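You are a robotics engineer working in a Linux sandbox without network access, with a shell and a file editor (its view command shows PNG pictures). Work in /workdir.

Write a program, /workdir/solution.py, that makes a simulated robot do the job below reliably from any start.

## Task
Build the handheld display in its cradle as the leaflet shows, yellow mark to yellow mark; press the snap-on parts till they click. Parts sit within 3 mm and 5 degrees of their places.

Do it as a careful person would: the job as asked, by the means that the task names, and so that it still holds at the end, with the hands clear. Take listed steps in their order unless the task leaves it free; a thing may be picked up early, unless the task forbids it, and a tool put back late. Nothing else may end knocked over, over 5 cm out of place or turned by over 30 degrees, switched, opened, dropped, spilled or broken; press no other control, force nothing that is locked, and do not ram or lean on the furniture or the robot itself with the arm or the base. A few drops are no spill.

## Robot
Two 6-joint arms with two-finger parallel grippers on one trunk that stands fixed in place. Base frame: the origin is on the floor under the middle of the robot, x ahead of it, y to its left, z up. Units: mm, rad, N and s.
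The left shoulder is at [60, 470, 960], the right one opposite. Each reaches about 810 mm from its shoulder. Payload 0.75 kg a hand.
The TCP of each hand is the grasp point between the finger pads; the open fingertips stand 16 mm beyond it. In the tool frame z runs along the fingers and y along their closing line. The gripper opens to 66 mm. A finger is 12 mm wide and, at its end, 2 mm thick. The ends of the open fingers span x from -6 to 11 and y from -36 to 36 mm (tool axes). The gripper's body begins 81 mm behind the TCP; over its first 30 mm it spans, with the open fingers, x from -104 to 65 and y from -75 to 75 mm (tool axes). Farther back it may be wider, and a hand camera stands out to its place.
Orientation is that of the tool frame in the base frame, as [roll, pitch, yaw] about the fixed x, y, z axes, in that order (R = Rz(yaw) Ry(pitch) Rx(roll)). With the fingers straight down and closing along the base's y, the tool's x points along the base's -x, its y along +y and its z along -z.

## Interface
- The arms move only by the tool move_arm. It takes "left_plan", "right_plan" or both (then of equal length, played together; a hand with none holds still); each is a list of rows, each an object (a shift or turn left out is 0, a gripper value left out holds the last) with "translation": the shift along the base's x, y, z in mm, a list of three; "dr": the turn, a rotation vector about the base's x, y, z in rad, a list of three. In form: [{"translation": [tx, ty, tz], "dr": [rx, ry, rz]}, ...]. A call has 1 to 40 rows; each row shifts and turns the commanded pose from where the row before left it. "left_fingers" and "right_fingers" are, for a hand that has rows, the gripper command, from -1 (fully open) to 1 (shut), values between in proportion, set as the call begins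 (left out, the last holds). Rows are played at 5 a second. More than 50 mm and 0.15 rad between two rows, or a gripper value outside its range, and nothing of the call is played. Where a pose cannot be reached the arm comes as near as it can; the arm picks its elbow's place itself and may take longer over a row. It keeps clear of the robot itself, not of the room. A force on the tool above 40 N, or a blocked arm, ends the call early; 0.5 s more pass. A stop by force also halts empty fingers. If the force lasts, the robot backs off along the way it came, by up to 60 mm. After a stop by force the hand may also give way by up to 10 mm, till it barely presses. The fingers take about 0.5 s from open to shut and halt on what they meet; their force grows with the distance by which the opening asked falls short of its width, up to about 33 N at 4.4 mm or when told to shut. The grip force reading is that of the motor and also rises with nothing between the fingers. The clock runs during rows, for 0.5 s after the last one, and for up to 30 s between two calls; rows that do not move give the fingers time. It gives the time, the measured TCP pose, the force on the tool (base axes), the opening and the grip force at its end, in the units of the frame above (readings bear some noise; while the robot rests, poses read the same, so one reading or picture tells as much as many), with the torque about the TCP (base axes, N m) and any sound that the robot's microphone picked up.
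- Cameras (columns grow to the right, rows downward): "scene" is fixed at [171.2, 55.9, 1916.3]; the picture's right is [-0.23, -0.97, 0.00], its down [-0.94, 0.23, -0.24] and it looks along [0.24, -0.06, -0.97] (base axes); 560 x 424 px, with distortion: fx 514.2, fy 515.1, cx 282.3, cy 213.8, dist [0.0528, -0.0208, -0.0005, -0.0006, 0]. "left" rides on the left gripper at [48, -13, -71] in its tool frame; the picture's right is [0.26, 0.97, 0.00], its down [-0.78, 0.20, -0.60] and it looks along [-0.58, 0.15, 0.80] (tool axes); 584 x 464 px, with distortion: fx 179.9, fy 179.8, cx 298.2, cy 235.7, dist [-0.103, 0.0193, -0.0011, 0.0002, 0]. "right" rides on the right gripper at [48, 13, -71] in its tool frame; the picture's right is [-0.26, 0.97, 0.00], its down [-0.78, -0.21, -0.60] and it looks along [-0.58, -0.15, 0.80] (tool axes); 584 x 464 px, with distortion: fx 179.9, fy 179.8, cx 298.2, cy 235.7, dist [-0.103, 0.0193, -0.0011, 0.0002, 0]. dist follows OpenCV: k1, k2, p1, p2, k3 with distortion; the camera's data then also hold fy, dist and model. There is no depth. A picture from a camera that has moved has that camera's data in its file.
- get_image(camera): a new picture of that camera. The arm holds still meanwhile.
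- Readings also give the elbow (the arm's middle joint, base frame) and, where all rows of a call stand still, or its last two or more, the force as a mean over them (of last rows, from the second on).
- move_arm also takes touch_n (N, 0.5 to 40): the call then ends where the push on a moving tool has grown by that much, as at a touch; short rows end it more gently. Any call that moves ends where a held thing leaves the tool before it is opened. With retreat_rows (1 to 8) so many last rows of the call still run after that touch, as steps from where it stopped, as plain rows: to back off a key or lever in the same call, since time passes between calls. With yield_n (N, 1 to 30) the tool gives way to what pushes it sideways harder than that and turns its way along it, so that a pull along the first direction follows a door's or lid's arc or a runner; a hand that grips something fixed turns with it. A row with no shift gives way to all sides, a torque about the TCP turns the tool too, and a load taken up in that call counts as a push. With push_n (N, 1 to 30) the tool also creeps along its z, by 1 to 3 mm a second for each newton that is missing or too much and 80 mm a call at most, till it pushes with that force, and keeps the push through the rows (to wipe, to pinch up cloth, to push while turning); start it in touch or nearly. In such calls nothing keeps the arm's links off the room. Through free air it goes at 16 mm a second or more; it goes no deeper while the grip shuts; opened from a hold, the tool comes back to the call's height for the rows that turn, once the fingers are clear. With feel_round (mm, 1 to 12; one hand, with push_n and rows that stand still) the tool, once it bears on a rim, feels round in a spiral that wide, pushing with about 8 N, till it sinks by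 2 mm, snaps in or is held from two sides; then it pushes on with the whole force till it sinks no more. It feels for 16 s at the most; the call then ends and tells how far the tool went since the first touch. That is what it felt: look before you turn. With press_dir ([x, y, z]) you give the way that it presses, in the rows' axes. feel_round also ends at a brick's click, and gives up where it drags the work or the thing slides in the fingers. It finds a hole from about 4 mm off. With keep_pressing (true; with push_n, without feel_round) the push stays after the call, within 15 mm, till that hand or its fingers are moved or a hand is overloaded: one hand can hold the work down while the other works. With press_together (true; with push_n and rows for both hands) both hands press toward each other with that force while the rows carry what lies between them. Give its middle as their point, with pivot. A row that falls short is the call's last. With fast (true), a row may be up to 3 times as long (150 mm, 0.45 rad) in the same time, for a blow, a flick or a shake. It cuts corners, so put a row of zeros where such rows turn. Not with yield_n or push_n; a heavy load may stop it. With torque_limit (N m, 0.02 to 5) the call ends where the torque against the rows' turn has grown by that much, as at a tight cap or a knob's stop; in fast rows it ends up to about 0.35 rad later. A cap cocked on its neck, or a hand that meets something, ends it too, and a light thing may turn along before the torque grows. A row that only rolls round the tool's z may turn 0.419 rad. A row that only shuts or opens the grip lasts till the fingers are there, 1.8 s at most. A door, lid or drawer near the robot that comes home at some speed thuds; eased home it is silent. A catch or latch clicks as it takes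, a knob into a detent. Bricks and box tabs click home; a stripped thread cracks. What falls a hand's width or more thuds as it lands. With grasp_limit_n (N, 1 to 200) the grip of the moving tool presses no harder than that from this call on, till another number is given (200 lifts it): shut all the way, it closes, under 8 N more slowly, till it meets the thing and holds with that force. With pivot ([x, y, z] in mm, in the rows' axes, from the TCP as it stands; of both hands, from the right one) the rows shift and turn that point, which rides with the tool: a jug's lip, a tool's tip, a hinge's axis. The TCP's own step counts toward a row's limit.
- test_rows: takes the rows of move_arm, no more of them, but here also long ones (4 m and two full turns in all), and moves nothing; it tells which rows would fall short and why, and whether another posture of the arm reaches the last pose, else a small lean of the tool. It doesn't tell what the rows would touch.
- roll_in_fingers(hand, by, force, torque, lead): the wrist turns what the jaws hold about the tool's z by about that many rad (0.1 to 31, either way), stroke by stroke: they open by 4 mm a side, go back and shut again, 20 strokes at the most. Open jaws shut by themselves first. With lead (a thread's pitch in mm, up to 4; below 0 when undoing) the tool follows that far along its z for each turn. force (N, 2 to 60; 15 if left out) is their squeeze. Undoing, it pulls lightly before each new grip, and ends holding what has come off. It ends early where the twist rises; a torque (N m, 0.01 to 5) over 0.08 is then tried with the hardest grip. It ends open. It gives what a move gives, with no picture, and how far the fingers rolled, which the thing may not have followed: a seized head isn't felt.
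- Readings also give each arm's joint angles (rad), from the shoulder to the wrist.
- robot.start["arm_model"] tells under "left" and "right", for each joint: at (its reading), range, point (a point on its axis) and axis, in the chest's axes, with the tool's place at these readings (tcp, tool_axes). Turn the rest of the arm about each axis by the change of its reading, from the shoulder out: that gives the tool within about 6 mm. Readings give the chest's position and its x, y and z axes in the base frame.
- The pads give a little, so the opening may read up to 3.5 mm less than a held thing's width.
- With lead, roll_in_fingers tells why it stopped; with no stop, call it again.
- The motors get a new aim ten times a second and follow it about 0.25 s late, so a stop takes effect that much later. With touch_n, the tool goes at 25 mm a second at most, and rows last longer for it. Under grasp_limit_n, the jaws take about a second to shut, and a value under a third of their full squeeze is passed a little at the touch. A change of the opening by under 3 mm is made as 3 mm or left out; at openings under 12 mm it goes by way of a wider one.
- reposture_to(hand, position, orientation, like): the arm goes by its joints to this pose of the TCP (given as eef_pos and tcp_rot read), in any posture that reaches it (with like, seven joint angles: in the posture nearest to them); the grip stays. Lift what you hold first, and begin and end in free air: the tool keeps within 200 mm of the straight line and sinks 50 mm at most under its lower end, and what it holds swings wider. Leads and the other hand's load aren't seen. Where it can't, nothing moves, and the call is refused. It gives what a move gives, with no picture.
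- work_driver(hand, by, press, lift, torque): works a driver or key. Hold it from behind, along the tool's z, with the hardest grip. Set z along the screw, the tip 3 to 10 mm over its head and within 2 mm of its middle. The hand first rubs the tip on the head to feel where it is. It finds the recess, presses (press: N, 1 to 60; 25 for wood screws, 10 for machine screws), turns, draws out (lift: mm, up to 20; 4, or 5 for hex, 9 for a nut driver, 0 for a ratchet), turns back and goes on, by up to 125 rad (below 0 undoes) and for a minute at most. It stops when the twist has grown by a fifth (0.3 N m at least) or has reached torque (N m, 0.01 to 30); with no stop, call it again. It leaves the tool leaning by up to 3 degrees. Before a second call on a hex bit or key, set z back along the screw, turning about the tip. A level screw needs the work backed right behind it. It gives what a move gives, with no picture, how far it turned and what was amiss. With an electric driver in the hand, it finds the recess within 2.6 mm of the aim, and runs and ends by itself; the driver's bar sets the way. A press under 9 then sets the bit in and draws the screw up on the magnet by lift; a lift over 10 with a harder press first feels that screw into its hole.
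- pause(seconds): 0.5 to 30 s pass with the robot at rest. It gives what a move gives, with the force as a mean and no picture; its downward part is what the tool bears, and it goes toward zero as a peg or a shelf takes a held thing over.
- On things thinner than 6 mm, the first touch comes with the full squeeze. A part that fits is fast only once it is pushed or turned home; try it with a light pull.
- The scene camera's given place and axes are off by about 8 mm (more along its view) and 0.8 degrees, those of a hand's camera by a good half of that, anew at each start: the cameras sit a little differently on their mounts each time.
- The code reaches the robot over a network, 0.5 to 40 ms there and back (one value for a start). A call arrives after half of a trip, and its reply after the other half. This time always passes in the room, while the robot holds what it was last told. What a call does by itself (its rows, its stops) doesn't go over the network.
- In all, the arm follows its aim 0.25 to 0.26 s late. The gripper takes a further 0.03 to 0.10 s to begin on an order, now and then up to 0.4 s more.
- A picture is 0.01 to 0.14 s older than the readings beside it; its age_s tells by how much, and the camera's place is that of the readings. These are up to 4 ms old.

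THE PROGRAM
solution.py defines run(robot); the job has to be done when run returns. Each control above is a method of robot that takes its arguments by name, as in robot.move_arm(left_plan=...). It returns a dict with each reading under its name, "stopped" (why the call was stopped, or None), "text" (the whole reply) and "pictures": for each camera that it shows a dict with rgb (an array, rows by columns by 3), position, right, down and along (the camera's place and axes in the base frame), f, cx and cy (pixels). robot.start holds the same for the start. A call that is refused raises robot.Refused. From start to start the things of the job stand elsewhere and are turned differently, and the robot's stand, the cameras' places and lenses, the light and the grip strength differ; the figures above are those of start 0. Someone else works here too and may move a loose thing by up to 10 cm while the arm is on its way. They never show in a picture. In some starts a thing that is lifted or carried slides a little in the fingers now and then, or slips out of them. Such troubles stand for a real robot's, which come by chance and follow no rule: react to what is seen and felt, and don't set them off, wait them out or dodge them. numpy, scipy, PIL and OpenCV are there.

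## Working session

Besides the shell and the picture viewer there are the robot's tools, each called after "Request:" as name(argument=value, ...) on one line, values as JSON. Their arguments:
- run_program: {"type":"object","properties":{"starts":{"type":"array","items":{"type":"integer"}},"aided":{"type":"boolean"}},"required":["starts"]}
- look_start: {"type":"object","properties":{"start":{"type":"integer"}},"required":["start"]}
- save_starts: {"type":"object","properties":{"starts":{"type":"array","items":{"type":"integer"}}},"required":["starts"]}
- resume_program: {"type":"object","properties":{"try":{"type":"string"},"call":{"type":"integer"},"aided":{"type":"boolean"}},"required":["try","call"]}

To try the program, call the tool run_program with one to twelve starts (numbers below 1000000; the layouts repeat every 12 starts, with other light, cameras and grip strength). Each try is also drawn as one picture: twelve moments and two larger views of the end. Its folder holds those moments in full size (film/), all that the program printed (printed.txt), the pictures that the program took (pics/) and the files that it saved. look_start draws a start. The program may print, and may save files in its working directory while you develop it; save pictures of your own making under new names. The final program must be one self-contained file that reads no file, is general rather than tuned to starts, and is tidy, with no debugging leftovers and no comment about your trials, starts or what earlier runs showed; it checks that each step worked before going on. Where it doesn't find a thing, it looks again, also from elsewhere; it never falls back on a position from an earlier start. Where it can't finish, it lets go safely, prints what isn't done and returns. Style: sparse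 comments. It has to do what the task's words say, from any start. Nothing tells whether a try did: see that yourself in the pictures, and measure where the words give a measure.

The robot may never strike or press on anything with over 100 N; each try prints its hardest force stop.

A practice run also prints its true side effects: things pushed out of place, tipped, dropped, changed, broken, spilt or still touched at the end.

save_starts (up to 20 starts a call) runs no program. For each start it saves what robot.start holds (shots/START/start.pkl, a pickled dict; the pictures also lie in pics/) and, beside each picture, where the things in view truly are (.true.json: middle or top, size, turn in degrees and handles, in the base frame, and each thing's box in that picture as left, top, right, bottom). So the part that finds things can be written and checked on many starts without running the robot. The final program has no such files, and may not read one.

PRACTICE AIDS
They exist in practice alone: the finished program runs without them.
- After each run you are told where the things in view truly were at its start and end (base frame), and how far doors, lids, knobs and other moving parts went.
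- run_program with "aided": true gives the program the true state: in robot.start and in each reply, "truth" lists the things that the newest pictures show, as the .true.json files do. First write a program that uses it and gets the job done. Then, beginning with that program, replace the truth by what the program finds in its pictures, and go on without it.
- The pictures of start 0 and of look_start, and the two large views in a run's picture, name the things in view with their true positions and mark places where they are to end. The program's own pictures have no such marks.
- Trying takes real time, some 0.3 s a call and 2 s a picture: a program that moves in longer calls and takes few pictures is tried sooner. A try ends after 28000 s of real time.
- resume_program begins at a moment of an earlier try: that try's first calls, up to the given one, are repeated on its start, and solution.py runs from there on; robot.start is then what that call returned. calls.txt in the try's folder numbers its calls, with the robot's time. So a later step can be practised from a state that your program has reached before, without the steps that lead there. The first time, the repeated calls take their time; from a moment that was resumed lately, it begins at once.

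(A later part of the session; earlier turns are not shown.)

```bash
cd /workdir && cat src/h_job.py
```

```text
# ---------------------------------------------------------------- the job

# base, seat: the part it is put on, and where.  grip: how far behind the part's middle and how high the fingers end.
# mouth, leave, short: heights over the seat where it may first touch, where it is let go, and what it may lack of that.
# spread: the opening on letting go.  tilt: how much lower one corner goes in.
# press: for a snap-on part, the opening of the fingers that press it and the height of the face they press on.
Step = namedtuple("Step", "kind base seat width grip squeeze mouth leave short spread tilt press", defaults=(0, None))
STEPS = [
    Step("shell", "cradle", (0, 0, 10), 57.7, (0, 5), 25, 10.5, 0, 2.5, 66),
    Step("speaker", "shell", (30.2, 0, 3.9), 27.7, (1, 5), 20, 3, 0, 1.5, 35),
    Step("battery", "shell", (-20, 0, 4.7), 33.5, (2, 4), 20, 2, 0, 1.3, 39),
    *(Step("spacer", "shell", (*post, 3.8), 12, (1, 7.5), 20, 20.2, 7, 8, 20) for post in POSTS),
    Step("board", "shell", (0, 0, 16.8), 46, (0, -2), 20, 7.2, 1, 2.5, 56),
    Step("frame", "board", (-20, 0, 1.6), 46, (22, 6.5), 16, 4.8, 1.4, 2, 58, press=(0, 5.8)),
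    Step("light guide", "frame", (0, 0, 5.8), 40, (1, -0.7), 7, 6.2, 0, 3, 58, 3.5),
    Step("diffuser", "frame", (0, 0, 8.8), 40, (1, -2), 4, 3.2, 0, 2, 58, -3.2),
    Step("screen", "frame", (0, 0, 9.8), 40, (1, -1.5), 6, 2.2, 0, 1.5, 58, 3),
    Step("bezel", "frame", (0, 0, 8), 50.4, (1, 0.5), 12, 4, 1, 2, 60, press=(41, 5)),
    Step("cover", "shell", (0, 0, 13.5), 58, (0, 8), 25, 12, 0.5, 3, 66, press=(44, 22)),
    *(Step(kind, "board", (27, y, 20), 12.8, (1, 5), 20, 4.6, 0, 2.8, 19, press=(0, 12))
      for kind, y in (("red cap", 16), ("yellow cap", 0), ("green cap", -16))),
    Step("knob", "board", (54, 0, 20), 21.5, (1, 7), 20, 8.8, 0, 5, 28, press=(0, 16))]

TIP = np.array([-2.3, 0, 16.5])
BODY = [(-104, y, z) for y in range(-75, 76, 10) for z in (-81, -111)]
CARRY = 836
# places of a hand: x, y on its own side, z, heading inwards and lean in degrees
PARK = (380, 520, 930, 90, 0)
SURVEY = [(480, 110, 885, 90, 8), (480, 240, 885, 90, 0), (480, 360, 885, 90, 0), (480, 480, 885, 90, 0)]
FARTHER = [(600, 420, 900, 30, 20), (580, 220, 900, 30, 25), (330, 60, 900, 90, 0), (300, 330, 900, 90, 0)]
ROUND_CRADLE = [(490, 40, 850, 90, 20), (470, 60, 840, 135, 20), (450, 30, 840, 60, 30), (430, 40, 850, 20, 25),
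                (500, 0, 835, 90, 28)]


def station(arm, place):
    x, y, z, heading, lean = place
    return pose((x, arm.sign * y, z), leaning(-arm.sign * heading * DEG, lean * DEG))


def raised(T, height):
    return shifted(T, (0, 0, height))


def bearing(arm, point):
    return np.arctan2(*(point[:2] - arm.points[1, :2])[::-1])


def grip_pose(step, heading, lean):
    """The hand's pose in the frame of the part that it grips."""
    back, height = step.grip
    return flat(0, 0, height, heading) @ pose((-back, 0, 0), leaning(0, lean)) @ pose(-TIP)


def wide(step):
    return min(step.width + 14, 66)


def spread(thing, sideways, upward, tilt, turn):
    return np.array([sideways, sideways, upward, tilt, tilt, turn if thing.period else 1e-4])


class Job(Scene):
    def __init__(self, robot):
        super().__init__(robot)
        self.built = {}

    # ---- finding things

    def calibrate(self, arm):
        """Learns the arm's errors from the cradle as seen from several sides."""
        seen = 0
        for place in ROUND_CRADLE * 2:
            arm.move(station(arm, place))
            view = arm.look()
            if not seen:
                self.fit_fingers(arm, view)
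                view.T = arm.camera()
                mark, T, _ = max(self.candidates(arm, view, "cradle"), key=lambda one: one[0], default=(0, 0, 0))
                say("cradle mark", mark)
                if mark < 0.08:
                    continue
                if "cradle" not in self.built:
                    self.built["cradle"] = self.add("cradle", T)
                    self.loosen(self.built["cradle"], np.array([30, 30, 0, 0, 0, 0.1]))
                cradle, level = self.built["cradle"], [0, 1, 5]
                H = self.belief.rows((cradle.slot, np.eye(6)), (arm.slot, arm.sensitivity(cradle.T, False)))
                self.belief.update(H[level], untwist(inv(cradle.T) @ T)[level], np.diag([5, 5, 0.05]) ** 2)
            seen += self.measure(arm, view, cradle)
            if seen < 3:
                self.belief.loosen(arm.slot, np.r_[0.15 * arm.DOUBT[:20], np.zeros(12)])
            if seen == len(ROUND_CRADLE):
                break
        if seen < 3:
            raise Trouble("the cradle is not to be seen")

    def survey(self, arm):
        found = []
        for place in SURVEY:
            arm.move(station(arm, place))
            view = arm.look()
            self.fit_fingers(arm, view)
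            self.measure(arm, view, self.built["cradle"])
            view.T = arm.camera()
            for kind in sorted({step.kind for step in STEPS}):
                found += [(*one, kind) for one in self.candidates(arm, view, kind)]
        return found

    @staticmethod
    def clearance(point, things):
        return min((norm(np.maximum(np.abs(apply(inv(t.T), point)[:2]) - t.shape.high[:2], 0)) for t in things),
                   default=np.inf)

    def vacant(self, kind, T, things):
        """Whether a part of this kind could lie at `T` without sharing its place with one of `things`."""
        return abs(T[1, 3]) < 620 and self.clearance(T[:3, 3], things) > 0.7 * min(SHAPES[kind].high[:2])

    def assign(self, found):
        """Takes the surest sightings first; no two things share a place."""
        wanted, blueness = [step.kind for step in STEPS], {}
        for mark, T, view, kind in sorted(found, key=lambda one: -one[0]):
            if mark > 0.15 and kind in wanted and self.vacant(kind, T, self.things):
                wanted.remove(kind)
                thing = self.add(kind, T)
                self.loosen(thing, spread(thing, 3, 0, 0, 0.02))
                say(kind, T[:3, 3], round(yaw_of(T) / DEG), round(mark, 2))
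                if kind in ("diffuser", "light guide"):
                    seen, _, on, _ = colours(view, thing.shape, T, view.fingers)
                    blueness[thing] = np.median(tint(seen[on]) @ (-1, 0, 1))
        if len(blueness) == 2:
            for thing, kind in zip(sorted(blueness, key=blueness.get), ("diffuser", "light guide")):
                thing.become(kind)

    def surface(self, points, without=None):
        """The height of whatever is known to lie under each point."""
        eye = np.r_[np.mean(points, 0)[:2], 20000]
        rays = (points - eye) / norm(points - eye)[:, None]
        return eye[2] + cast(self.bodies(without), eye, rays)[0] * rays[:, 2]

    def lookout(self, point, back):
        """An arm and a pose from which its camera sees `point` from above, or from `back` mm behind."""
        for arm, lean in product(sorted(self.arms, key=lambda arm: -arm.sign * point[1]), (30, 15, 0)):
            heading = bearing(arm, point) - arm.sign * 25 * DEG
            T = flat(*point[:2], max(point[2] + 75, CARRY + 10), heading) @ pose((-back, 0, 0), leaning(0, lean * DEG))
            if arm.solve(T) is not None:
                return [(arm, T)]
        return []

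    def sight(self, arm, goal, step, thing):
        """The surest sighting of the thing from `goal`, on whatever and whichever way up it lies."""
        self.make_way(arm)
        self.travel(arm, goal)
        arm.set_opening(66)
        view, found = arm.look(), [(0, None, None, None)]
        loose = [t for t in self.things if t is not thing and not t.rests_on(self.built["cradle"])]
        for kind in sorted({step.kind, "tipped " + step.kind} & SHAPES.keys()):
            for foot in (None, BENCH_Z + 3, self.seat(step)[2, 3] + 3):
                for mark, T, _ in self.candidates(arm, view, kind, foot):
                    inside = self.clearance(T[:3, 3], [self.built["cradle"]]) < 1
                    under = self.surface(T[None, :3, 3], thing)[0]
                    if self.vacant(kind, T, loose) and under < T[2, 3] + 8 and (inside or T[2, 3] < 758):
                        found.append((mark, T, kind, foot))
        say("  sight", [(round(float(m), 2), T[:3, 3], k) for m, T, k, _ in sorted(found[1:], key=lambda f: -f[0])[:4]])
        return max(found, key=lambda one: one[0])

    def find(self, step, thing):
        """Looks for a thing that is not where it was: first near by, then all over the bench."""
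        last = np.r_[thing.pose()[:2, 3], BENCH_Z]
        self.reset(thing, flat(*last[:2], 0), np.zeros(6))
        arms = sorted(self.arms, key=lambda arm: -arm.sign * last[1])
        spots = [*self.lookout(last, 45), *self.lookout(last, -45),
                 *((arm, station(arm, place)) for arm in arms for place in SURVEY + FARTHER)]
        for arm, goal in spots:
            mark, T, kind, foot = self.sight(arm, goal, step, thing)
            for arm, goal in self.lookout(T[:3, 3], 35) if mark > 0.2 else ():
                mark, T, kind, foot = self.sight(arm, goal, step, thing)
                if mark > 0.3:
                    thing.become(kind)
                    self.reset(thing, T, spread(thing, 2, 0.4, 0.003, 1 / thing.shape.high[0]))
                    if foot is not None or step.kind in SMALL:
                        thing.ground = thing.ground if foot is None else []
                        self.loosen(thing, spread(thing, 1, 4, 0.06 * (step.kind not in SMALL), 0))
                    return
        raise Trouble("the %s is nowhere to be seen" % step.kind)

    # ---- planning

    def headroom(self, hand, opening, without):
        """The least height of the fingers and the gripper's body over what lies under or close beside them."""
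        pts = np.vstack([BODY, *(f.pts[f.pts[:, 2] > -25] + (0, side * opening / 2, 0) for side, f in zip(SIDES, FINGERS))])
        pts = (apply(hand, pts)[:, None] + np.array([(*p, 0) for p in rect(3, 3)])).reshape(-1, 3)
        return (pts[:, 2] - self.surface(pts, without)).min()

    def headings(self, arm, step, thing, T, lean, opening):
        """For each heading in which the part can be held at `T`: its cost, and the roll of the wrist."""
        ways = {}
        for heading in (0, 180) if thing.period else range(0, 360, 15):
            inwards = -arm.sign * wrap(yaw_of(T) + heading * DEG - bearing(arm, T[:3, 3])) / DEG
            hand = T @ grip_pose(step, heading * DEG, lean * DEG)
            q = arm.solve(hand, 5) if -100 < inwards < 120 else None
            if q is not None and arm.solve(raised(hand, 60), 5) is not None:
                ways[heading] = (abs(inwards - 30) / 40 + 0.7 * (inwards < 8)
                                 + 2 * max(0, 3 - max(self.headroom(hand, opening, thing), -3)), q[5])
        return ways

    def plan(self, step, thing):
        """The arm, the lean, and the headings in the part's frame for taking it and for setting it down."""
        options = []
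        # At a lean of 30 degrees the camera looks straight down on the fingertips.
        for lean, arm in product(sorted(range(9, 43, 3), key=lambda lean: abs(lean - 31)), self.arms):
            cost = abs(lean - 31) / 4
            if any(option[0] < cost + 1 for option in options) or arm.sign * thing.T[1, 3] < -150:
                continue
            takes = self.headings(arm, step, thing, thing.T, lean, wide(step))
            puts = self.headings(arm, step, thing, self.entry(arm, step)[0], lean, step.spread) if takes else {}
            options += [(takes[a][0] + puts[b][0] + cost + 0.3 * abs(takes[a][1] - puts[b][1]), arm, lean * DEG, a * DEG, b * DEG)
                        for a, b in product(takes, puts) if a == b or thing.period <= np.pi]
        return min(options, key=lambda option: option[0])[1:] if options else None

    def seat(self, step):
        return self.built[step.base].T @ pose(step.seat)

    def entry(self, arm, step):
        """The pose in which the part is set down, its lowest point, and the way in which it then slides.

        A sheet has too little room to go in flat. It goes in with one corner low and slides till that corner
        meets the pocket's, in a direction for which only the waist has to turn.
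        """
        seat, size = raised(self.seat(step), step.leave), SHAPES[step.kind].high
        if not step.tilt:
            return seat, np.zeros(3), np.zeros(3)
        way = np.cross(seat[:3, 3] - arm.points[1], (0, 0, np.sign(step.tilt)))
        x, y = np.sign(way @ seat[:3, :2])
        turn = rotation(np.array([-y / size[1], x / size[0], 0]) * abs(step.tilt) / 2)
        corner = size * (x, y, 0)
        return seat @ pose(corner - (1.8 * x, 1.8 * y, 0), turn) @ pose(-corner), corner, way / norm(way)

    def free_spot(self, thing):
        """A place on the bench before the cradle, as far as may be from other things."""
        spots = [apply(self.built["cradle"].T, (x, -70 - thing.shape.high[1] - 25, 0)) for x in (0, -30, 30)]
        others = [t for t in self.things if t is not thing]
        return max(spots, key=lambda spot: min(self.clearance(spot, others), 40))

    # ---- moving and looking

    def travel(self, arm, goal):
        """Up, across, and down on to `goal`."""
        start = arm.hand()
        far = norm(gap(start, goal)[:2]) > 25
        level = max(CARRY if far else 0, goal[2, 3] + 10)
        if start[2, 3] < level - 4:
            self.rise(arm, level)
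        if far:
            over = raised(goal, level - goal[2, 3])
            arm.move(over if arm.solve(over) is not None else goal)
        arm.move(goal, pace=8)

    @staticmethod
    def rise(arm, level=CARRY):
        lack = level - arm.hand()[2, 3]
        goals = (raised(arm.hand(), lack) @ twist(np.r_[0, 0, 0, 0, turn * DEG, 0]) for turn in (0, 8, -8, 20, -20, 40, -40))
        if lack > 4:
            arm.move(next((goal for goal in goals if arm.solve(goal) is not None), arm.hand()), pace=10)

    def make_way(self, arm):
        for other in self.arms:
            if other is not arm and abs(other.hand()[1, 3]) < 500:
                self.park(other)

    def park(self, arm):
        self.rise(arm)
        arm.move(station(arm, PARK))

    def inspect(self, arm, thing=None, least=0.4):
        """Takes a picture, and measures in it the work in the cradle and the thing. Returns whether that was seen."""
        view = arm.look()
        marks = [self.built[kind] for kind in ("cradle", "shell", "board", "frame", "cover") if kind in self.built]
        near = norm(gap(arm.hand(), marks[0].T)[:2]) < 150
        for mark in marks if near else ():
            if mark is not thing:
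                self.measure(arm, view, mark, self.slack(mark), 0.35)
        return thing is not None and self.measure(arm, view, thing, self.slack(thing), least)

    @staticmethod
    def slack(thing):
        if thing.holder:
            return np.array([2.5, 0.1, 2.5, 0.02, 0.08, 0.02 * bool(thing.period)])
        return spread(thing, 1, 0.1, 0, 0.02) * (0 if thing.kind == "cradle" else 0.5 if thing.parent else 4)

    def jostle(self):
        """Whatever lies loose in the cradle may have slid within its guides."""
        for kind, play in (("shell", 0.4), ("board", 0.25), ("frame", 0.05)):
            if kind in self.built:
                self.loosen(self.built[kind], play * np.array([1, 0.8, 0, 0, 0, 0.5 / self.built[kind].shape.high[0]]))

    @staticmethod
    def lower(arm, point, target, mouth=0, leeway=1.0):
        """Comes down in short steps till `point` of the hand is at `target`; lines up before it passes `mouth`.

        Returns the height that is left if something is in the way.
        """
        free, waits, owed, wanted = [arm.force[2]], 0, 0, np.inf
        for _ in range(30):
            miss = apply(arm.hand(), point) - target
            height, pressing = miss[2], arm.force[2] - np.median(free)
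            owed = 0.8 * owed + max(height - wanted, -owed)
            say("   nudge", miss, "F", arm.force)
            if height < 0.4 or pressing > 3.5 or owed > 6.5:
                break
            drop = min(height, 2.8)
            if height > mouth + 1:
                free.append(arm.force[2])
            if mouth + 0.3 < height < mouth + 3.5 and norm(miss[:2]) > leeway and waits < 4:
                drop, waits = max(0.3, (height - mouth - 1) / 2), waits + 1
            wanted = height - drop
            arm.nudge(point, target + (0, 0, wanted))
        return height

    # ---- handling

    @staticmethod
    def holds(arm, step):
        return -4 < arm.opening - step.width < 2.5

    def check_hold(self, arm, step):
        if not self.holds(arm, step):
            raise Lost("the %s is not in the fingers" % step.kind)

    def take(self, arm, step, thing, heading, lean):
        grip, clear = grip_pose(step, heading, lean), max(thing.shape.face - step.grip[1], 0)
        self.make_way(arm)
        above = raised(thing.T @ grip, clear + 35)
        behind = shifted(above, -40 * np.r_[above[:2, 0] / norm(above[:2, 0]), 0])
        self.travel(arm, behind if not thing.parent and arm.solve(behind) is not None else above)
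        arm.set_opening(wide(step))
        if not (self.inspect(arm, thing) or thing.parent):
            raise Lost("the %s is not where it was" % step.kind)
        if not thing.parent:
            arm.move(raised(thing.T @ grip, clear + 25), pace=12)
        arm.move(raised(thing.T @ grip, clear + 10), pace=8)
        # From straight above, the knob is hardly darker than its holder.
        if not (self.inspect(arm, thing) or thing.parent or step.kind == "knob"):
            raise Lost("the %s is not where it was" % step.kind)
        if self.lower(arm, TIP, apply(thing.T @ grip, TIP)) > max(clear - 1.5, 4):
            raise Lost("the fingers do not get down beside the %s" % step.kind)
        arm.set_opening(0, rows=10, grasp_limit_n=step.squeeze)
        say("  gripped", arm.opening, arm.reply[arm.side + "_grip_force"], arm.force)
        self.check_hold(arm, step)
        T = inv(arm.hand()) @ thing.T @ flat(0, 0, 0, gap(thing.T @ grip, arm.hand())[5])
        T[1, 3] = 0
        thing.ground = []
        self.reset(thing, T, spread(thing, 0.7, 0.5, 0.015, 0.015) * [1, 0.2, 1, 1, 1, 1], holder=arm)
        self.rise(arm)
        self.check_hold(arm, step)

    def set_down(self, arm, step, thing, axes):
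        """Leaves the held thing on the bench, the hand's axes being as given."""
        goal = pose((0, 0, 0), axes) @ thing.T
        lowest = min(apply(goal, thing.shape.corners)[:, 2].min(), apply(pose((0, 0, 0), axes), FINGERS[0].pts)[:, 2].min())
        hand = pose(self.free_spot(thing) - (*goal[:2, 3], lowest), axes)
        self.travel(arm, raised(hand, 14))
        self.lower(arm, TIP, apply(hand, TIP))
        arm.set_opening(wide(step), rows=5)
        self.reset(thing, thing.pose(), spread(thing, 2, 1, 0.02, 0.03))
        self.rise(arm)

    def slide(self, arm, step, thing, corner, way):
        seat = self.seat(step)
        for _ in range(4):
            lack = ((corner - apply(inv(seat) @ thing.pose(), corner)) * np.sign(corner))[:2].max() + 0.8
            say("   slide", apply(inv(seat) @ thing.pose(), corner) - corner, "F", arm.force)
            if lack < 0.3:
                break
            arm.shift(way * min(1.4 * lack + 0.5, 3))
        return apply(inv(seat) @ thing.pose(), corner)[2]

    def feel(self, arm, step, thing):
        """Feels round for the pin or the ring that a round part goes on. Returns the height that is then left."""
        arm.bear(20 if step.press else 5, feel_round=3)
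        height = thing.pose()[2, 3] - self.seat(step)[2, 3] - step.leave
        say("  felt", thing.pose()[:3, 3] - self.seat(step)[:3, 3])
        if height < -3:
            arm.move(raised(arm.hand(), -height), pace=4)
        return height

    def put(self, arm, step, thing, turn):
        def goal(height):
            return raised(self.entry(arm, step)[0] @ flat(0, 0, 0, turn) @ inv(thing.T), height)

        def report(word):
            say("  " + word, untwist(inv(self.seat(step) @ flat(0, 0, 0, turn)) @ thing.pose()) * [1, 1, 1, 1e3, 1e3, 1e3])

        snaps = arm.snaps
        for attempt in range(3):
            beside = apply(self.built["cradle"].T, (0, -85, 0))[:2]
            self.travel(arm, pose((*beside, max(CARRY, goal(25)[2, 3])), goal(0)[:3, :3]))
            self.check_hold(arm, step)
            self.belief.loosen(thing.slot, 0.3 * self.slack(thing) * (attempt > 0))
            self.inspect(arm, thing)
            for height in (30, 10):
                self.travel(arm, goal(step.mouth + height))
                self.check_hold(arm, step)
                self.inspect(arm, thing, 0.6)
            report("hover")
            T, corner, way = self.entry(arm, step)
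            beyond = 2 if step.tilt else 0
            left = self.lower(arm, apply(thing.T, corner), apply(T, corner) - (0, 0, beyond), step.mouth - step.leave + beyond,
                              1.0 if step.tilt else 0.6)
            if step.tilt:
                left = self.slide(arm, step, thing, corner, way)
            elif not thing.period and arm.snaps == snaps and left < step.mouth + 4 and (step.press or left > step.short):
                left = self.feel(arm, step, thing)
            self.jostle()
            report("down")
            if left < step.short or arm.snaps > snaps:
                break
        else:
            raise Trouble("the %s does not go in" % step.kind)
        self.check_hold(arm, step)
        arm.set_opening(step.spread, rows=5)

    def settle(self, step, thing, loose):
        """From now on the thing is taken to lie in its seat."""
        self.jostle()
        self.reset(thing, self.seat(step), spread(thing, 0.8, 1.2, 0.004, 0.02) * (1 if loose else 0.4), self.built[step.base])

    def overlook(self, arm, step, thing):
        """Looks straight down on a part in its seat, with the fingers out of the way. Returns how far off it lies."""
        self.rise(arm)
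        arm.set_opening(66)
        over = shifted(arm.hand(), (thing.T[:3, 3] - arm.camera()[:3, 3]) * [1, 1, 0])
        if arm.solve(over) is not None:
            arm.move(over)
        seen = self.inspect(arm, thing, 0.33)
        off = untwist(inv(self.seat(step)) @ thing.T)
        say("  left", seen, off * [1, 1, 1, 1e3, 1e3, 1e3])
        return np.abs(off[:2]).max() + abs(off[5]) * thing.shape.high[0] * bool(thing.period) if seen else np.inf

    def touch(self, arm, thing, opening, face, heading, lean):
        """Rests the fingertips on the middle of the thing."""
        hand = thing.T @ flat(0, 0, face, heading) @ pose((0, 0, 0), leaning(0, lean)) @ pose(-TIP)
        self.rise(arm, hand[2, 3] + 22)
        arm.set_opening(opening, rows=6, grasp_limit_n=20)
        self.travel(arm, raised(hand, 12))
        self.lower(arm, TIP, apply(hand, TIP) - (0, 0, 6), 8, 0.8)
        say("  touch", apply(inv(thing.T) @ arm.hand(), TIP) - (0, 0, face))

    def rub(self, arm, thing, heading, lean):
        """Circles lightly on a sheet with the fingertips, so that an edge left on the rim slips in."""
        self.touch(arm, thing, 0, thing.shape.face, heading, lean)
        angle = np.arange(37) * np.pi / 6
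        path = np.minimum(5, 1.6 * np.minimum(angle, angle[::-1]))[:, None] * np.c_[np.cos(angle), np.sin(angle), 0 * angle]
        arm.bear(3, np.diff(path, axis=0))
        say("  rubbed", apply(inv(thing.T) @ arm.hand(), TIP) - (0, 0, thing.shape.face), arm.force)

    def place(self, step, thing):
        """One go at taking a part, seating it, and checking that it sits."""
        plan = self.plan(step, thing)
        if plan is None:
            raise Trouble("no grip on the %s is within reach" % step.kind)
        arm, lean, taking, putting = plan
        say(step.kind, arm.side, np.array([lean, taking, putting]) / DEG)
        if thing.period <= np.pi:
            turn = taking - putting * bool(thing.period)
            thing.T, taking = thing.T @ flat(0, 0, 0, turn), taking - turn
        self.take(arm, step, thing, taking, lean)
        snaps = arm.snaps
        self.put(arm, step, thing, putting - taking)
        self.settle(step, thing, arm.snaps == snaps)
        if step.tilt:
            self.rub(arm, thing, putting, lean)
            self.settle(step, thing, False)
        off = self.overlook(arm, step, thing)
        for _ in range(2):
            if step.press and arm.snaps == snaps:
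                self.touch(arm, thing, *step.press, putting, lean)
                arm.press(TIP)
                self.settle(step, thing, arm.snaps == snaps)
                off = self.overlook(arm, step, thing)
        if step.press and arm.snaps == snaps:
            raise Trouble("the %s does not click" % step.kind)
        if not step.press and off > 2.2 and not (step.tilt and off == np.inf):
            raise (Lost if off == np.inf else Trouble)("the %s does not sit right" % step.kind)
        self.built[step.kind] = thing

    def hole_ahead(self, thing):
        """Whether the end of a tipped part that shows its hole is the one towards +x."""
        for side, arm, lean in product(SIDES, self.arms, (10, 25)):
            heading = yaw_of(thing.T) + np.pi * (side > 0)
            goal = flat(*thing.T[:2, 3], thing.T[2, 3] + 70, heading) @ pose((-140, 0, 0), leaning(0, lean * DEG))
            if arm.solve(raised(goal, 40)) is not None and arm.solve(goal) is not None and self.headroom(goal, 66, thing) > 12:
                self.make_way(arm)
                self.travel(arm, goal)
                arm.set_opening(66)
                view = arm.look()
                if self.measure(arm, view, thing, self.slack(thing)):
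                    face = [apply(thing.T, [(side * thing.shape.high[0], y, z + thing.shape.high[1]) for y, z in disc(size)])
                            for size in (1.5, 1.3 * thing.shape.high[1])]
                    middle, rim = (np.median(lookup(view.rgb, view.project(pts)).sum(1)) for pts in face)
                    say("  end", side, middle, rim, view.project(face[0][0]))
                    if not ALLENDS: return (middle < 0.85 * rim) == (side > 0)
        return False

    def stand_up(self, step, thing):
        """Rolls a part that lies on its side back on to its foot, or first turns it so that this can be done."""
        step, alike = step._replace(grip=(3, 2.5)), step.kind == "spacer"
        if not alike and self.hole_ahead(thing):
            thing.T = thing.T @ flat(0, 0, 0, np.pi)
        ways = [(cost + abs(lean - 36) / 6 + 5 * (heading == 0 and not alike), arm, lean * DEG, heading * DEG)
                for arm, lean in product(self.arms, (24, 30, 36))
                for heading, (cost, _) in self.headings(arm, step, thing, thing.T, lean, wide(step)).items()]
        if not ways:
            raise Trouble("no grip on the %s is within reach" % thing.kind)
        _, arm, lean, heading = min(ways, key=lambda way: way[0])
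        say("stand up", arm.side, lean / DEG, heading / DEG)
        self.take(arm, step, thing, heading, lean)
        outward = bearing(arm, self.free_spot(thing))
        if heading or alike:
            self.set_down(arm, step, thing, leaning(outward + np.pi, -42 * DEG))
        else:
            self.set_down(arm, step, thing, leaning(outward - arm.sign * 55 * DEG, lean))

    def recover(self, step, thing):
        """Lays down what is still held and draws the hands back."""
        arm = thing.holder
        if arm and self.holds(arm, step):
            turns = [rotation((0, 0, a * DEG)) @ thing.T[:3, :3].T for a in range(0, 360, 15)]
            self.set_down(arm, step, thing, min(turns, key=lambda axes: norm(axes - arm.hand()[:3, :3]).sum()))
        for arm in self.arms:
            if arm.opening > 2 and arm.reply[arm.side + "_grip_force"] > 2:
                arm.set_opening(arm.opening + 10, rows=5)
            self.rise(arm)

    def install(self, step):
        thing = next((t for t in self.things if t.kind == step.kind and not t.parent), None)
        lost = thing is None
        thing = thing or self.add(step.kind, flat(*self.seat(step)[:2, 3], 0))
        for _ in range(7):
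            if lost:
                self.find(step, thing)
            try:
                if thing.kind == step.kind:
                    return self.place(step, thing)
                self.stand_up(step, thing)
                lost = True
            except Trouble as trouble:
                print(trouble)
                say("TROUBLE", trouble)
                lost = isinstance(trouble, Lost)
                try:
                    self.recover(step, thing)
                except Lost:
                    lost = True
        raise Trouble("the %s could not be fitted" % step.kind)

    def prepare(self):
        found = []
        for arm in self.arms:
            arm.take_control(arm.solve(station(arm, PARK)))
        for arm in self.arms:
            self.fit_fingers(arm, arm.look())
            self.calibrate(arm)
            found += self.survey(arm)
            arm.move(station(arm, PARK))
        self.assign(found)
```

```bash
cd /workdir && cat src/b_solids.py src/c_parts.py src/e_belief.py src/g_scene.py
```

```text
# ---------------------------------------------------------------- solid models

class Solid:
    """A convex body, less the convex bodies in `cuts`. A vague one looks too different in each light to go by."""

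    def __init__(self, pts, colour=None, cuts=(), edges=True, vague=False):
        self.pts, self.cuts, self.has_edges, self.vague = np.asarray(pts, float), cuts, edges and not vague, vague
        self.colour = None if colour is None else np.asarray(colour, float)
        hull = ConvexHull(self.pts)
        eq = hull.equations
        face = (np.abs((eq[:, None] - eq[None]) * [1, 1, 1, 0.02]).max(2) < 2e-3).argmax(1)
        self.planes = eq[np.unique(face)]
        self.centre = (self.pts.min(0) + self.pts.max(0)) / 2
        self.radius = norm(self.pts - self.centre).max()
        self.edges = sorted((*sorted(np.delete(tri, k)), eq[i, :3].tolist(), eq[j, :3].tolist())
                            for i, tri in enumerate(hull.simplices) for k, j in enumerate(hull.neighbors[i])
                            if face[i] < face[j])

    def span(self, origin, rays):
        """Where each ray enters and leaves, and the faces there."""
        slope = rays @ self.planes[:, :3].T
        slope[slope == 0] = 1e-12
        t = -(self.planes[:, :3] @ origin + self.planes[:, 3]) / slope
        near, far = np.where(slope < 0, t, -np.inf), np.where(slope > 0, t, np.inf)
        i, j, k = near.argmax(1), far.argmin(1), np.arange(len(rays))
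        return near[k, i], far[k, j], self.planes[i, :3], self.planes[j, :3]

    def hit(self, origin, rays):
        t, leave, normal, _ = self.span(origin, rays)
        colour = np.tile(self.colour, (len(rays), 1))
        spans = [cut.span(origin, rays) for cut in self.cuts]
        for _ in range(min(len(spans), 2)):
            for cut, (t0, t1, _, n1) in zip(self.cuts, spans):
                inside = (t0 <= t + 1e-6) & (t1 > t)
                t[inside], normal[inside] = t1[inside], -n1[inside]
                colour[inside] = self.colour if cut.colour is None else cut.colour
        return np.where((t < leave) & (t > 0), t, np.inf), normal, colour


class Shape:
    """Solids in one frame, with points along their edges. The first solid is the main one."""

    def __init__(self, solids, step=2.5, glossy=False):
        self.solids, self.face, self.glossy, self.light, rows = solids, solids[0].pts[:, 2].max(), glossy, 1.0, []
        for body in [b for s in solids for b in (s, *s.cuts) if b.has_edges]:
            for i, j, n0, n1 in body.edges:
                a, d = body.pts[i], body.pts[j] - body.pts[i]
                count = max(1, int(norm(d) / step + 0.37))
                rows += [[*(a + d * (k + 0.5) / count), *(d / count), *n0, *n1] for k in range(count)]
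        rows = np.array(rows).reshape(-1, 4, 3)
        self.pts, self.along, self.n0, self.n1 = rows.transpose(1, 0, 2)
        self.sharp = (self.n0 * self.n1).sum(1) < 0.8
        self.corners = np.vstack([s.pts for s in solids])
        self.low, self.high = self.corners.min(0), self.corners.max(0)


def loft(*layers):
    return [(x, y, z) for outline, z in layers for x, y in outline]


def rect(length, width, x=0.0, y=0.0, corner=0.0):
    a, b = length / 2, width / 2
    if not corner:
        return [(x + sx * a, y + sy * b) for sx in (-1, 1) for sy in (-1, 1)]
    return [(x + sx * (a - corner + corner * np.cos(t)), y + sy * (b - corner + corner * np.sin(t)))
            for sx in (-1, 1) for sy in (-1, 1) for t in np.linspace(0, np.pi / 2, 4)]


def disc(diameter, x=0.0, y=0.0):
    n = 12 if diameter < 10 else 20 if diameter < 25 else 32
    r = diameter / 2 / np.cos(0.8 * np.pi / n)
    return [(x + r * np.cos(t), y + r * np.sin(t)) for t in np.arange(n) * 2 * np.pi / n]


def slab(outline, z0, z1, *looks, **options):
    return Solid(loft((outline, z0), (outline, z1)), *looks, **options)


def cast(scene, origin, rays):
    """Depth, shaded colour and index in `scene` (-1: the bench, -2: something vague) along unit rays."""
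    depth = np.where(rays[:, 2] < -1e-3, (BENCH_Z - origin[2]) / np.minimum(rays[:, 2], -1e-3), 1e6)
    colour, owner = np.tile(np.array(BENCH, float), (len(rays), 1)), np.full(len(rays), -1)
    for index, (shape, T) in enumerate(scene):
        o, local = apply(inv(T), origin), rays @ T[:3, :3]
        for solid in shape.solids:
            v = solid.centre - o
            reach = v @ v - solid.radius ** 2
            near = np.flatnonzero(local @ v > np.sqrt(reach)) if reach > 0 else np.arange(len(rays))
            if len(near):
                t, normal, albedo = solid.hit(o, local[near])
                first = t < depth[near]
                k = near[first]
                depth[k], owner[k] = t[first], -2 if solid.vague else index
                colour[k] = shape.light * albedo[first] * (0.6 + 0.4 * np.maximum(normal[first] @ T[2, :3], 0))[:, None]
    return depth, colour, owner


# ---------------------------------------------------------------- the parts (x towards the yellow end, foot at z = 0)

BENCH_Z = 740.0
BENCH, FOAM, PINK = (45, 135, 125), (68, 68, 73), (240, 170, 190)
WHITE, YELLOW, RED, BLACK = (245, 245, 240), (238, 212, 70), (228, 85, 82), (15, 15, 15)
SIDES = (-1, 1)
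POSTS = [(60 * i, 15 * j) for i in SIDES for j in SIDES]


def guide(length, width, x, y, z0, z1, z2, vague=False):
    """A white bar with a roof."""
    ridge = rect(length, 0.2, x, y) if length > width else rect(0.2, width, x, y)
    return Solid(loft((rect(length, width, x, y), z0), (rect(length, width, x, y), z1), (ridge, z2)), WHITE, vague=vague)


def cradle_shape():
    return Shape([slab(rect(196.2, 103.3), 0, 8.5, (205, 212, 215)), slab(rect(10, 40, 91.2), 8.5, 8.7, (240, 228, 110)),
                  *(guide(7, 43.5, 79.6 * i, 0, 8.5, 13.9, 18.9, True) for i in SIDES),
                  *(guide(27, 7, 57 * i, 33.15 * j, 8.5, 13.9, 18.9, True) for i in SIDES for j in SIDES),
                  *(slab(disc(3.6, 90.5 * i, 44.3 * j), 8.5, 8.8, (70, 72, 75)) for i in SIDES for j in SIDES)])


def shell_shape():
    grey, dark = (95, 100, 108), (60, 64, 70)
    return Shape([
        slab(rect(150, 57.7, corner=4), 0.5, 12.8, grey, [slab(rect(144.4, 52, corner=1.5), 3.7, 12.81, edges=False)]),
        slab(disc(35, 30.2), 3.7, 6.5, (125, 130, 138), [slab(disc(29.4, 30.2), 3.69, 6.51, dark)]),
        slab(rect(6.2, 24.3, 2.2), 3.7, 4.5, RED), slab(rect(3, 24, 74), 8, 14.4, YELLOW),
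        *(slab(disc(4.7, *p), 3.7, 21.5, (125, 100, 25)) for p in POSTS),
        *(Solid(loft((disc(4.7, *p), 21.5), (disc(2.4, *p), 24)), (200, 160, 60)) for p in POSTS),
        *(slab(rect(1.7, 44.5, 71.5 * i), 3.7, 15.2, dark, edges=False) for i in SIDES),
        *(slab(rect(23.7, 1.7, 58 * i, 25.1 * j), 3.7, 15.2, dark, edges=False) for i in SIDES for j in SIDES)])


def board_shape():
    steel = (185, 190, 190)
    keys = [body for y in (-16, 0, 16) for body in (
        slab(rect(8, 8, 27, y), 1.6, 7.5, steel), slab(disc(6.6, 27, y), 7.5, 19.7, (45, 45, 48)),
        slab(disc(4.5, 27, y), 19.7, 24.4, WHITE))]
    return Shape([
        slab(rect(137, 46), 0, 1.6, (58, 140, 85), [slab(disc(5.6, *p), -0.01, 1.61) for p in POSTS]),
        *(guide(2.7, 16, x, 0, 1.6, 4, 6.2) for x in (-50.3, 10.3)),
        *(guide(12, 2.7, x, 17.5 * j, 1.6, 4, 6.2) for x in (-40, 0) for j in SIDES),
        slab(rect(14, 14, -30), 1.6, 1.7, (75, 75, 80)), *keys, slab(rect(14, 12, 54), 1.6, 9.3, steel),
        slab(disc(8.5, 54), 9.3, 19.2, (110, 140, 130)), slab(disc(4.4, 54), 19.2, 28.6, (150, 160, 160))])


def frame_shape():
    notches = [slab(rect(21.4, 6.72, 0, 19.65 * j), 3.19, 12.01) for j in SIDES]
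    return Shape([slab(rect(68, 46), 3.2, 12, WHITE, [slab(rect(59.2, 41.2), 5.8, 12.01, WHITE, edges=False), *notches]),
                  slab(rect(56, 31), 0, 3.2, WHITE)])


def bezel_shape():
    return Shape([slab(rect(72.4, 50.4), 4, 5, (135, 150, 155), [slab(rect(54, 35), 3.99, 5.01)]),
                  slab(rect(72.4, 50.4), 0, 4, (80, 85, 90), [slab(rect(70, 48), -0.01, 4.01)])])


def cover_shape():
    holes = [disc(11.6, 54), rect(54, 35, -20), *(disc(9.6, 27, y) for y in (-16, 0, 16))]
    return Shape([slab(rect(150, 58), 0, 22, (242, 180, 90), [
        *(slab(hole, 19.9, 22.01) for hole in holes), slab(rect(145, 53), -0.01, 20, (90, 60, 30), edges=False)])])


def finger_shape(side):
    def across(x, z):
        return [(x, side * (-0.1 + (16 - z) * 0.0918), z), (x, side * (1.94 + (16 - z) * 0.405), z)]

    wedge = [p for x, z in ((4.3, 16), (-5.4, 16), (16.1, -40), (14, -50), (-28.2, -50)) for p in across(x, z)]
    knuckle = [(x, side * y, z) for x, z in disc(18.3, 14.6, -49.8) for y in (6.5, 24.9 - (z + 49.8) / 10)]
    heel = [(x, side * y, z) for y in (5.5, 25)
            for x, z in ((-27.5, -47), (-29.6, -54.5), (-27, -57), (-21, -58.8), (15, -58.8), (15, -47))]
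    stem = [(x, side * y, z) for x in (-22, 14) for y in (6.7, 26) for z in (-55, -85)]
    return Shape([Solid(np.add(pts, (3.1, 0, 0.5)), BLACK, edges=sharp)
                  for pts, sharp in ((wedge, True), (knuckle, True), (heel, False), (stem, False))], 1.5)


def cap_shape(colour):
    return Shape([slab(disc(12.8), 0, 12, colour)], 1.5)


def tipped(shape):
    """A round part on its side, with its foot towards -x."""
    T = pose((-shape.high[2] / 2, 0, shape.high[0]), rotation((0, np.pi / 2, 0)))
    return Shape([Solid(apply(T, solid.pts), solid.colour) for solid in shape.solids], 1.5)


SHAPES = {
    "cradle": cradle_shape(),
    "shell": shell_shape(),
    "speaker": Shape([slab(disc(28), 0, 9.9, (190, 200, 200)), slab(disc(24.3), 9.9, 10, (72, 75, 78))]),
    "battery": Shape([slab(rect(44, 33.5, -2.8), 0, 9.8, (90, 145, 230)), slab(rect(5.6, 33.5, 22), 0, 9.8, RED)]),
    "spacer": Shape([slab(disc(12), 0, 13, WHITE, [slab(disc(5.5), -0.01, 13.01, (110, 110, 110))])], 1.5),
    "board": board_shape(),
    "frame": frame_shape(),
    "light guide": Shape([slab(rect(58, 40), 0, 3, (190, 230, 245))]),
    "diffuser": Shape([slab(rect(58, 40), 0, 1, WHITE)]),
    "screen": Shape([slab(rect(58, 40), 0, 2, (38, 42, 46)), slab(rect(4.2, 28.4, -26.9), 2, 2.2, (215, 160, 50))],
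                    glossy=True),
    "bezel": bezel_shape(),
    "cover": cover_shape(),
    "red cap": cap_shape(RED),
    "yellow cap": cap_shape(YELLOW),
    "green cap": cap_shape((80, 185, 110)),
    "knob": Shape([slab(disc(21.5), 0, 15.9, (35, 37, 42)), slab(disc(21.4), 15.9, 16, (70, 70, 75))], 1.5),
}
SMALL = ("spacer", "red cap", "yellow cap", "green cap", "knob")
SHAPES.update({"tipped " + kind: tipped(SHAPES[kind]) for kind in SMALL})
FINGERS = [finger_shape(side) for side in SIDES]


def rest(pedestal=None, height=0):
    """What lies right under a part that waits on a foam holder."""
    solids = [slab(rect(190, 120) if pedestal else rect(60, 60), -height - 5, -height, FOAM, edges=False)]
    if pedestal:
        solids.append(slab(rect(*pedestal), -height, 4 if height < 12 else 0, PINK))
    return [(Shape([*solids, slab(rect(1, 1), -height - 3, -height - 2, FOAM)]), np.eye(4))]


# for each part: the height of its foot while it waits, what it waits on, and the turn after which it looks alike
WAITING = {
    "cradle": (740, [], 2 * np.pi), "shell": (740, [], 2 * np.pi), "cover": (740, [], 2 * np.pi),
    "battery": (740, [], 2 * np.pi), "speaker": (740, [], 0),
    "board": (757, rest((120, 34), 12), 2 * np.pi), "frame": (757, rest((56, 34), 12), np.pi),
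    "light guide": (757, rest((46, 28), 12), np.pi), "diffuser": (757, rest((46, 28), 12), np.pi),
    "screen": (757, rest((46, 28), 12), 2 * np.pi), "bezel": (753, rest((60, 38), 8), np.pi),
    **{kind: (746, rest(), 0) for kind in SMALL}, **{"tipped " + kind: (746, rest(), np.pi) for kind in SMALL}}


# ---------------------------------------------------------------- what is known

class Belief:
    """One Kalman filter over the errors of both arms and of every thing's pose."""

    def __init__(self):
        self.P, self.members = np.zeros((0, 0)), []

    def join(self, member, sigmas):
        n = len(self.P)
        self.P = block_diag(self.P, np.diag(np.square(sigmas)))
        self.members.append(member)
        return slice(n, len(self.P))

    def rows(self, *blocks):
        H = np.zeros((len(blocks[0][1]), len(self.P)))
        for slot, block in blocks:
            H[:, slot] += block
        return H

    def loosen(self, slot, sigmas):
        self.P[slot, slot] += np.diag(np.square(sigmas))

    def rewrite(self, slot, H):
        """The errors in `slot` become H times the present errors."""
        self.P[slot] = H @ self.P
        self.P[:, slot] = self.P @ H.T

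    def update(self, H, miss, noise):
        gain = np.linalg.solve(H @ self.P @ H.T + noise, H @ self.P).T
        change = gain @ miss
        self.P -= gain @ H @ self.P
        self.P = (self.P + self.P.T) / 2
        for member in self.members:
            member.correct(change[member.slot])


# ---------------------------------------------------------------- the things and how they are seen

class Thing:
    """A body whose pose `T` is given in the base frame, or in the tool frame while a hand holds it."""

    def __init__(self, belief, kind, T):
        self.become(kind)
        self.T, self.holder, self.parent = T, None, None
        self.slot = belief.join(self, [2, 2, 0.4, 0.003, 0.003, 0.03 if self.period else 1e-4])

    def become(self, kind):
        self.kind, self.shape = kind, SHAPES[kind]
        self.ground, self.period = WAITING[kind][1:]

    def correct(self, change):
        self.T = self.T @ twist(change)

    def pose(self):
        return self.holder.hand() @ self.T if self.holder else self.T

    def rests_on(self, other):
        return self is other or self.parent is not None and self.parent.rests_on(other)


class Scene:
    def __init__(self, robot):
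        self.belief, self.things = Belief(), []
        self.arms = [Arm(robot, side, self.belief) for side in ("left", "right")]

    def add(self, kind, T):
        self.things.append(Thing(self.belief, kind, T))
        return self.things[-1]

    def bodies(self, without=None):
        return [(t.shape, t.pose()) for t in self.things if t is not without]

    def loosen(self, thing, sigmas):
        """The thing may have shifted, and with it all that rests on it."""
        G = self.belief.rows(*((t.slot, adjoint(inv(t.pose()) @ thing.pose()).T)
                               for t in self.things if t.rests_on(thing))).T * sigmas
        self.belief.P += G @ G.T

    def reset(self, thing, T, sigmas, parent=None, holder=None):
        """Gives the thing a new pose, known to `sigmas` relative to its parent."""
        thing.T, thing.parent, thing.holder = T, parent, holder
        tie = (parent.slot, adjoint(inv(T) @ parent.T)) if parent else (thing.slot, np.zeros((6, 6)))
        self.belief.rewrite(thing.slot, self.belief.rows(tie))
        self.belief.loosen(thing.slot, sigmas)

    @staticmethod
    def evidence(fit, view):
        """The twist that a fit reports, and its covariance with what the models leave out."""
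        doubt = np.linalg.inv(fit.info + np.diag([1 / 60 ** 2] * 3 + [1.0] * 3))
        sight = apply(inv(fit.frame), view.T[:3, 3])
        blur = 0.25 / (norm(fit.edges.uv.std(0)) + 1)
        floor = np.diag(np.square([0.1 + 0.0008 * norm(sight)] * 3 + [0.003 + 0.6 * blur] * 2 + [0.002]))
        floor[:3, :3] += np.outer(sight, sight) * (0.001 + blur) ** 2
        return doubt @ fit.pull, doubt + floor

    def measure(self, arm, view, thing, slack=np.zeros(6), least=0.4):
        """Refines the belief with the thing's edges in `view`. If they disagree, it has moved by up to `slack`."""
        frame, view.T = thing.pose(), arm.camera()
        H = self.belief.rows((thing.slot, np.eye(6)), (arm.slot, arm.sensitivity(frame, thing.holder is arm)))
        known = H @ self.belief.P @ H.T
        others = [*self.bodies(thing), *arm.fingers(), *((s, frame @ T) for s, T in thing.ground)]
        shape = shaded(view, thing.shape, frame, others) if thing.holder else thing.shape
        fit = Fit(view, [(shape, frame)], frame, known + np.diag(np.square(slack) + FUZZ ** 2), others)
        thing.fit = fit
        if fit.count < 8 or fit.score < least:
            return False
        miss, noise = self.evidence(fit, view)
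        thing.surprise = miss @ np.linalg.solve(known + noise, miss)
        if miss @ np.linalg.solve(known + noise + np.diag(np.square(slack) + FUZZ ** 2), miss) > 22:
            return False
        if thing.surprise > 16:
            self.loosen(thing, slack)
        self.belief.update(H, miss, noise)
        return True

    def fit_fingers(self, arm, view):
        """Finds the camera's place on the gripper from the fingers in its picture."""
        hand, fingers = arm.hand(), arm.fingers()
        H = self.belief.rows((arm.slot, arm.sensitivity(hand, True)))
        known, view.T = H @ self.belief.P @ H.T, arm.camera()
        seeds = [np.zeros(6)]
        if np.trace(known) > 9:
            seeds += [side * np.r_[d, 0, 0, 0] for d in root(known[:3, :3]).T * 1.3 for side in SIDES]
        fits = [Fit(view, [(s, hand @ twist(d) @ inv(hand) @ T) for s, T in fingers], hand @ twist(d),
                    known + np.diag(FUZZ ** 2), self.bodies()) for d in seeds]
        fit, seed = max(zip(fits, seeds), key=lambda pair: pair[0].score)
        arm.fit = fit
        if fit.score > 0.4:
            miss, noise = self.evidence(fit, view)
            self.belief.update(H, miss + seed, noise)
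        return fit.score > 0.4

    def candidates(self, arm, view, kind, foot=None):
        """Places where `view` shows a part of this kind, each with a mark for how surely."""
        (usual, ground, period), shape, found = WAITING[kind], SHAPES[kind], []
        foot, ground, lie = (usual, ground, (1, 0.005, 0.005)) if foot is None else (foot, [], (3, 0.03, 0.03))
        radius = norm(shape.high[:2])
        for first in sightings(view, shape, foot, ground, period, 9 if radius < 18 else 4):
            S = arm.sensitivity(first, False)
            doubt = S @ self.belief.P[arm.slot, arm.slot] @ S.T + np.diag(np.square([50, 50, *lie, 1]))
            near = np.array([3, 3, np.inf, np.inf, np.inf, max(0.06, 1.7 / radius) if period else 1e-3])
            doubt = np.linalg.inv(np.linalg.inv(doubt) + np.diag(near ** -2))
            for T in (first, first @ flat(0, 0, 0, np.pi))[:2 if period > np.pi else 1]:
                fit = Fit(view, [(shape, T)], T, doubt, [*view.fingers, *((s, T @ U) for s, U in ground)])
                if fit.score > 0.3:
                    others = [*view.fingers, *((s, fit.frame @ U) for s, U in ground)]
                    whole = view.shows(view.project(apply(fit.frame, shape.corners))).mean()
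                    mark = fit.score * likeness(view, shape, fit.frame, others) * whole * fit.count / (fit.count + 4)
                    found.append((mark, flat(*fit.frame[:2, 3], foot, yaw_of(fit.frame)), view))
        return found


FUZZ = np.array([0.3, 0.3, 0.5, 0.005, 0.005, 0.004])
```

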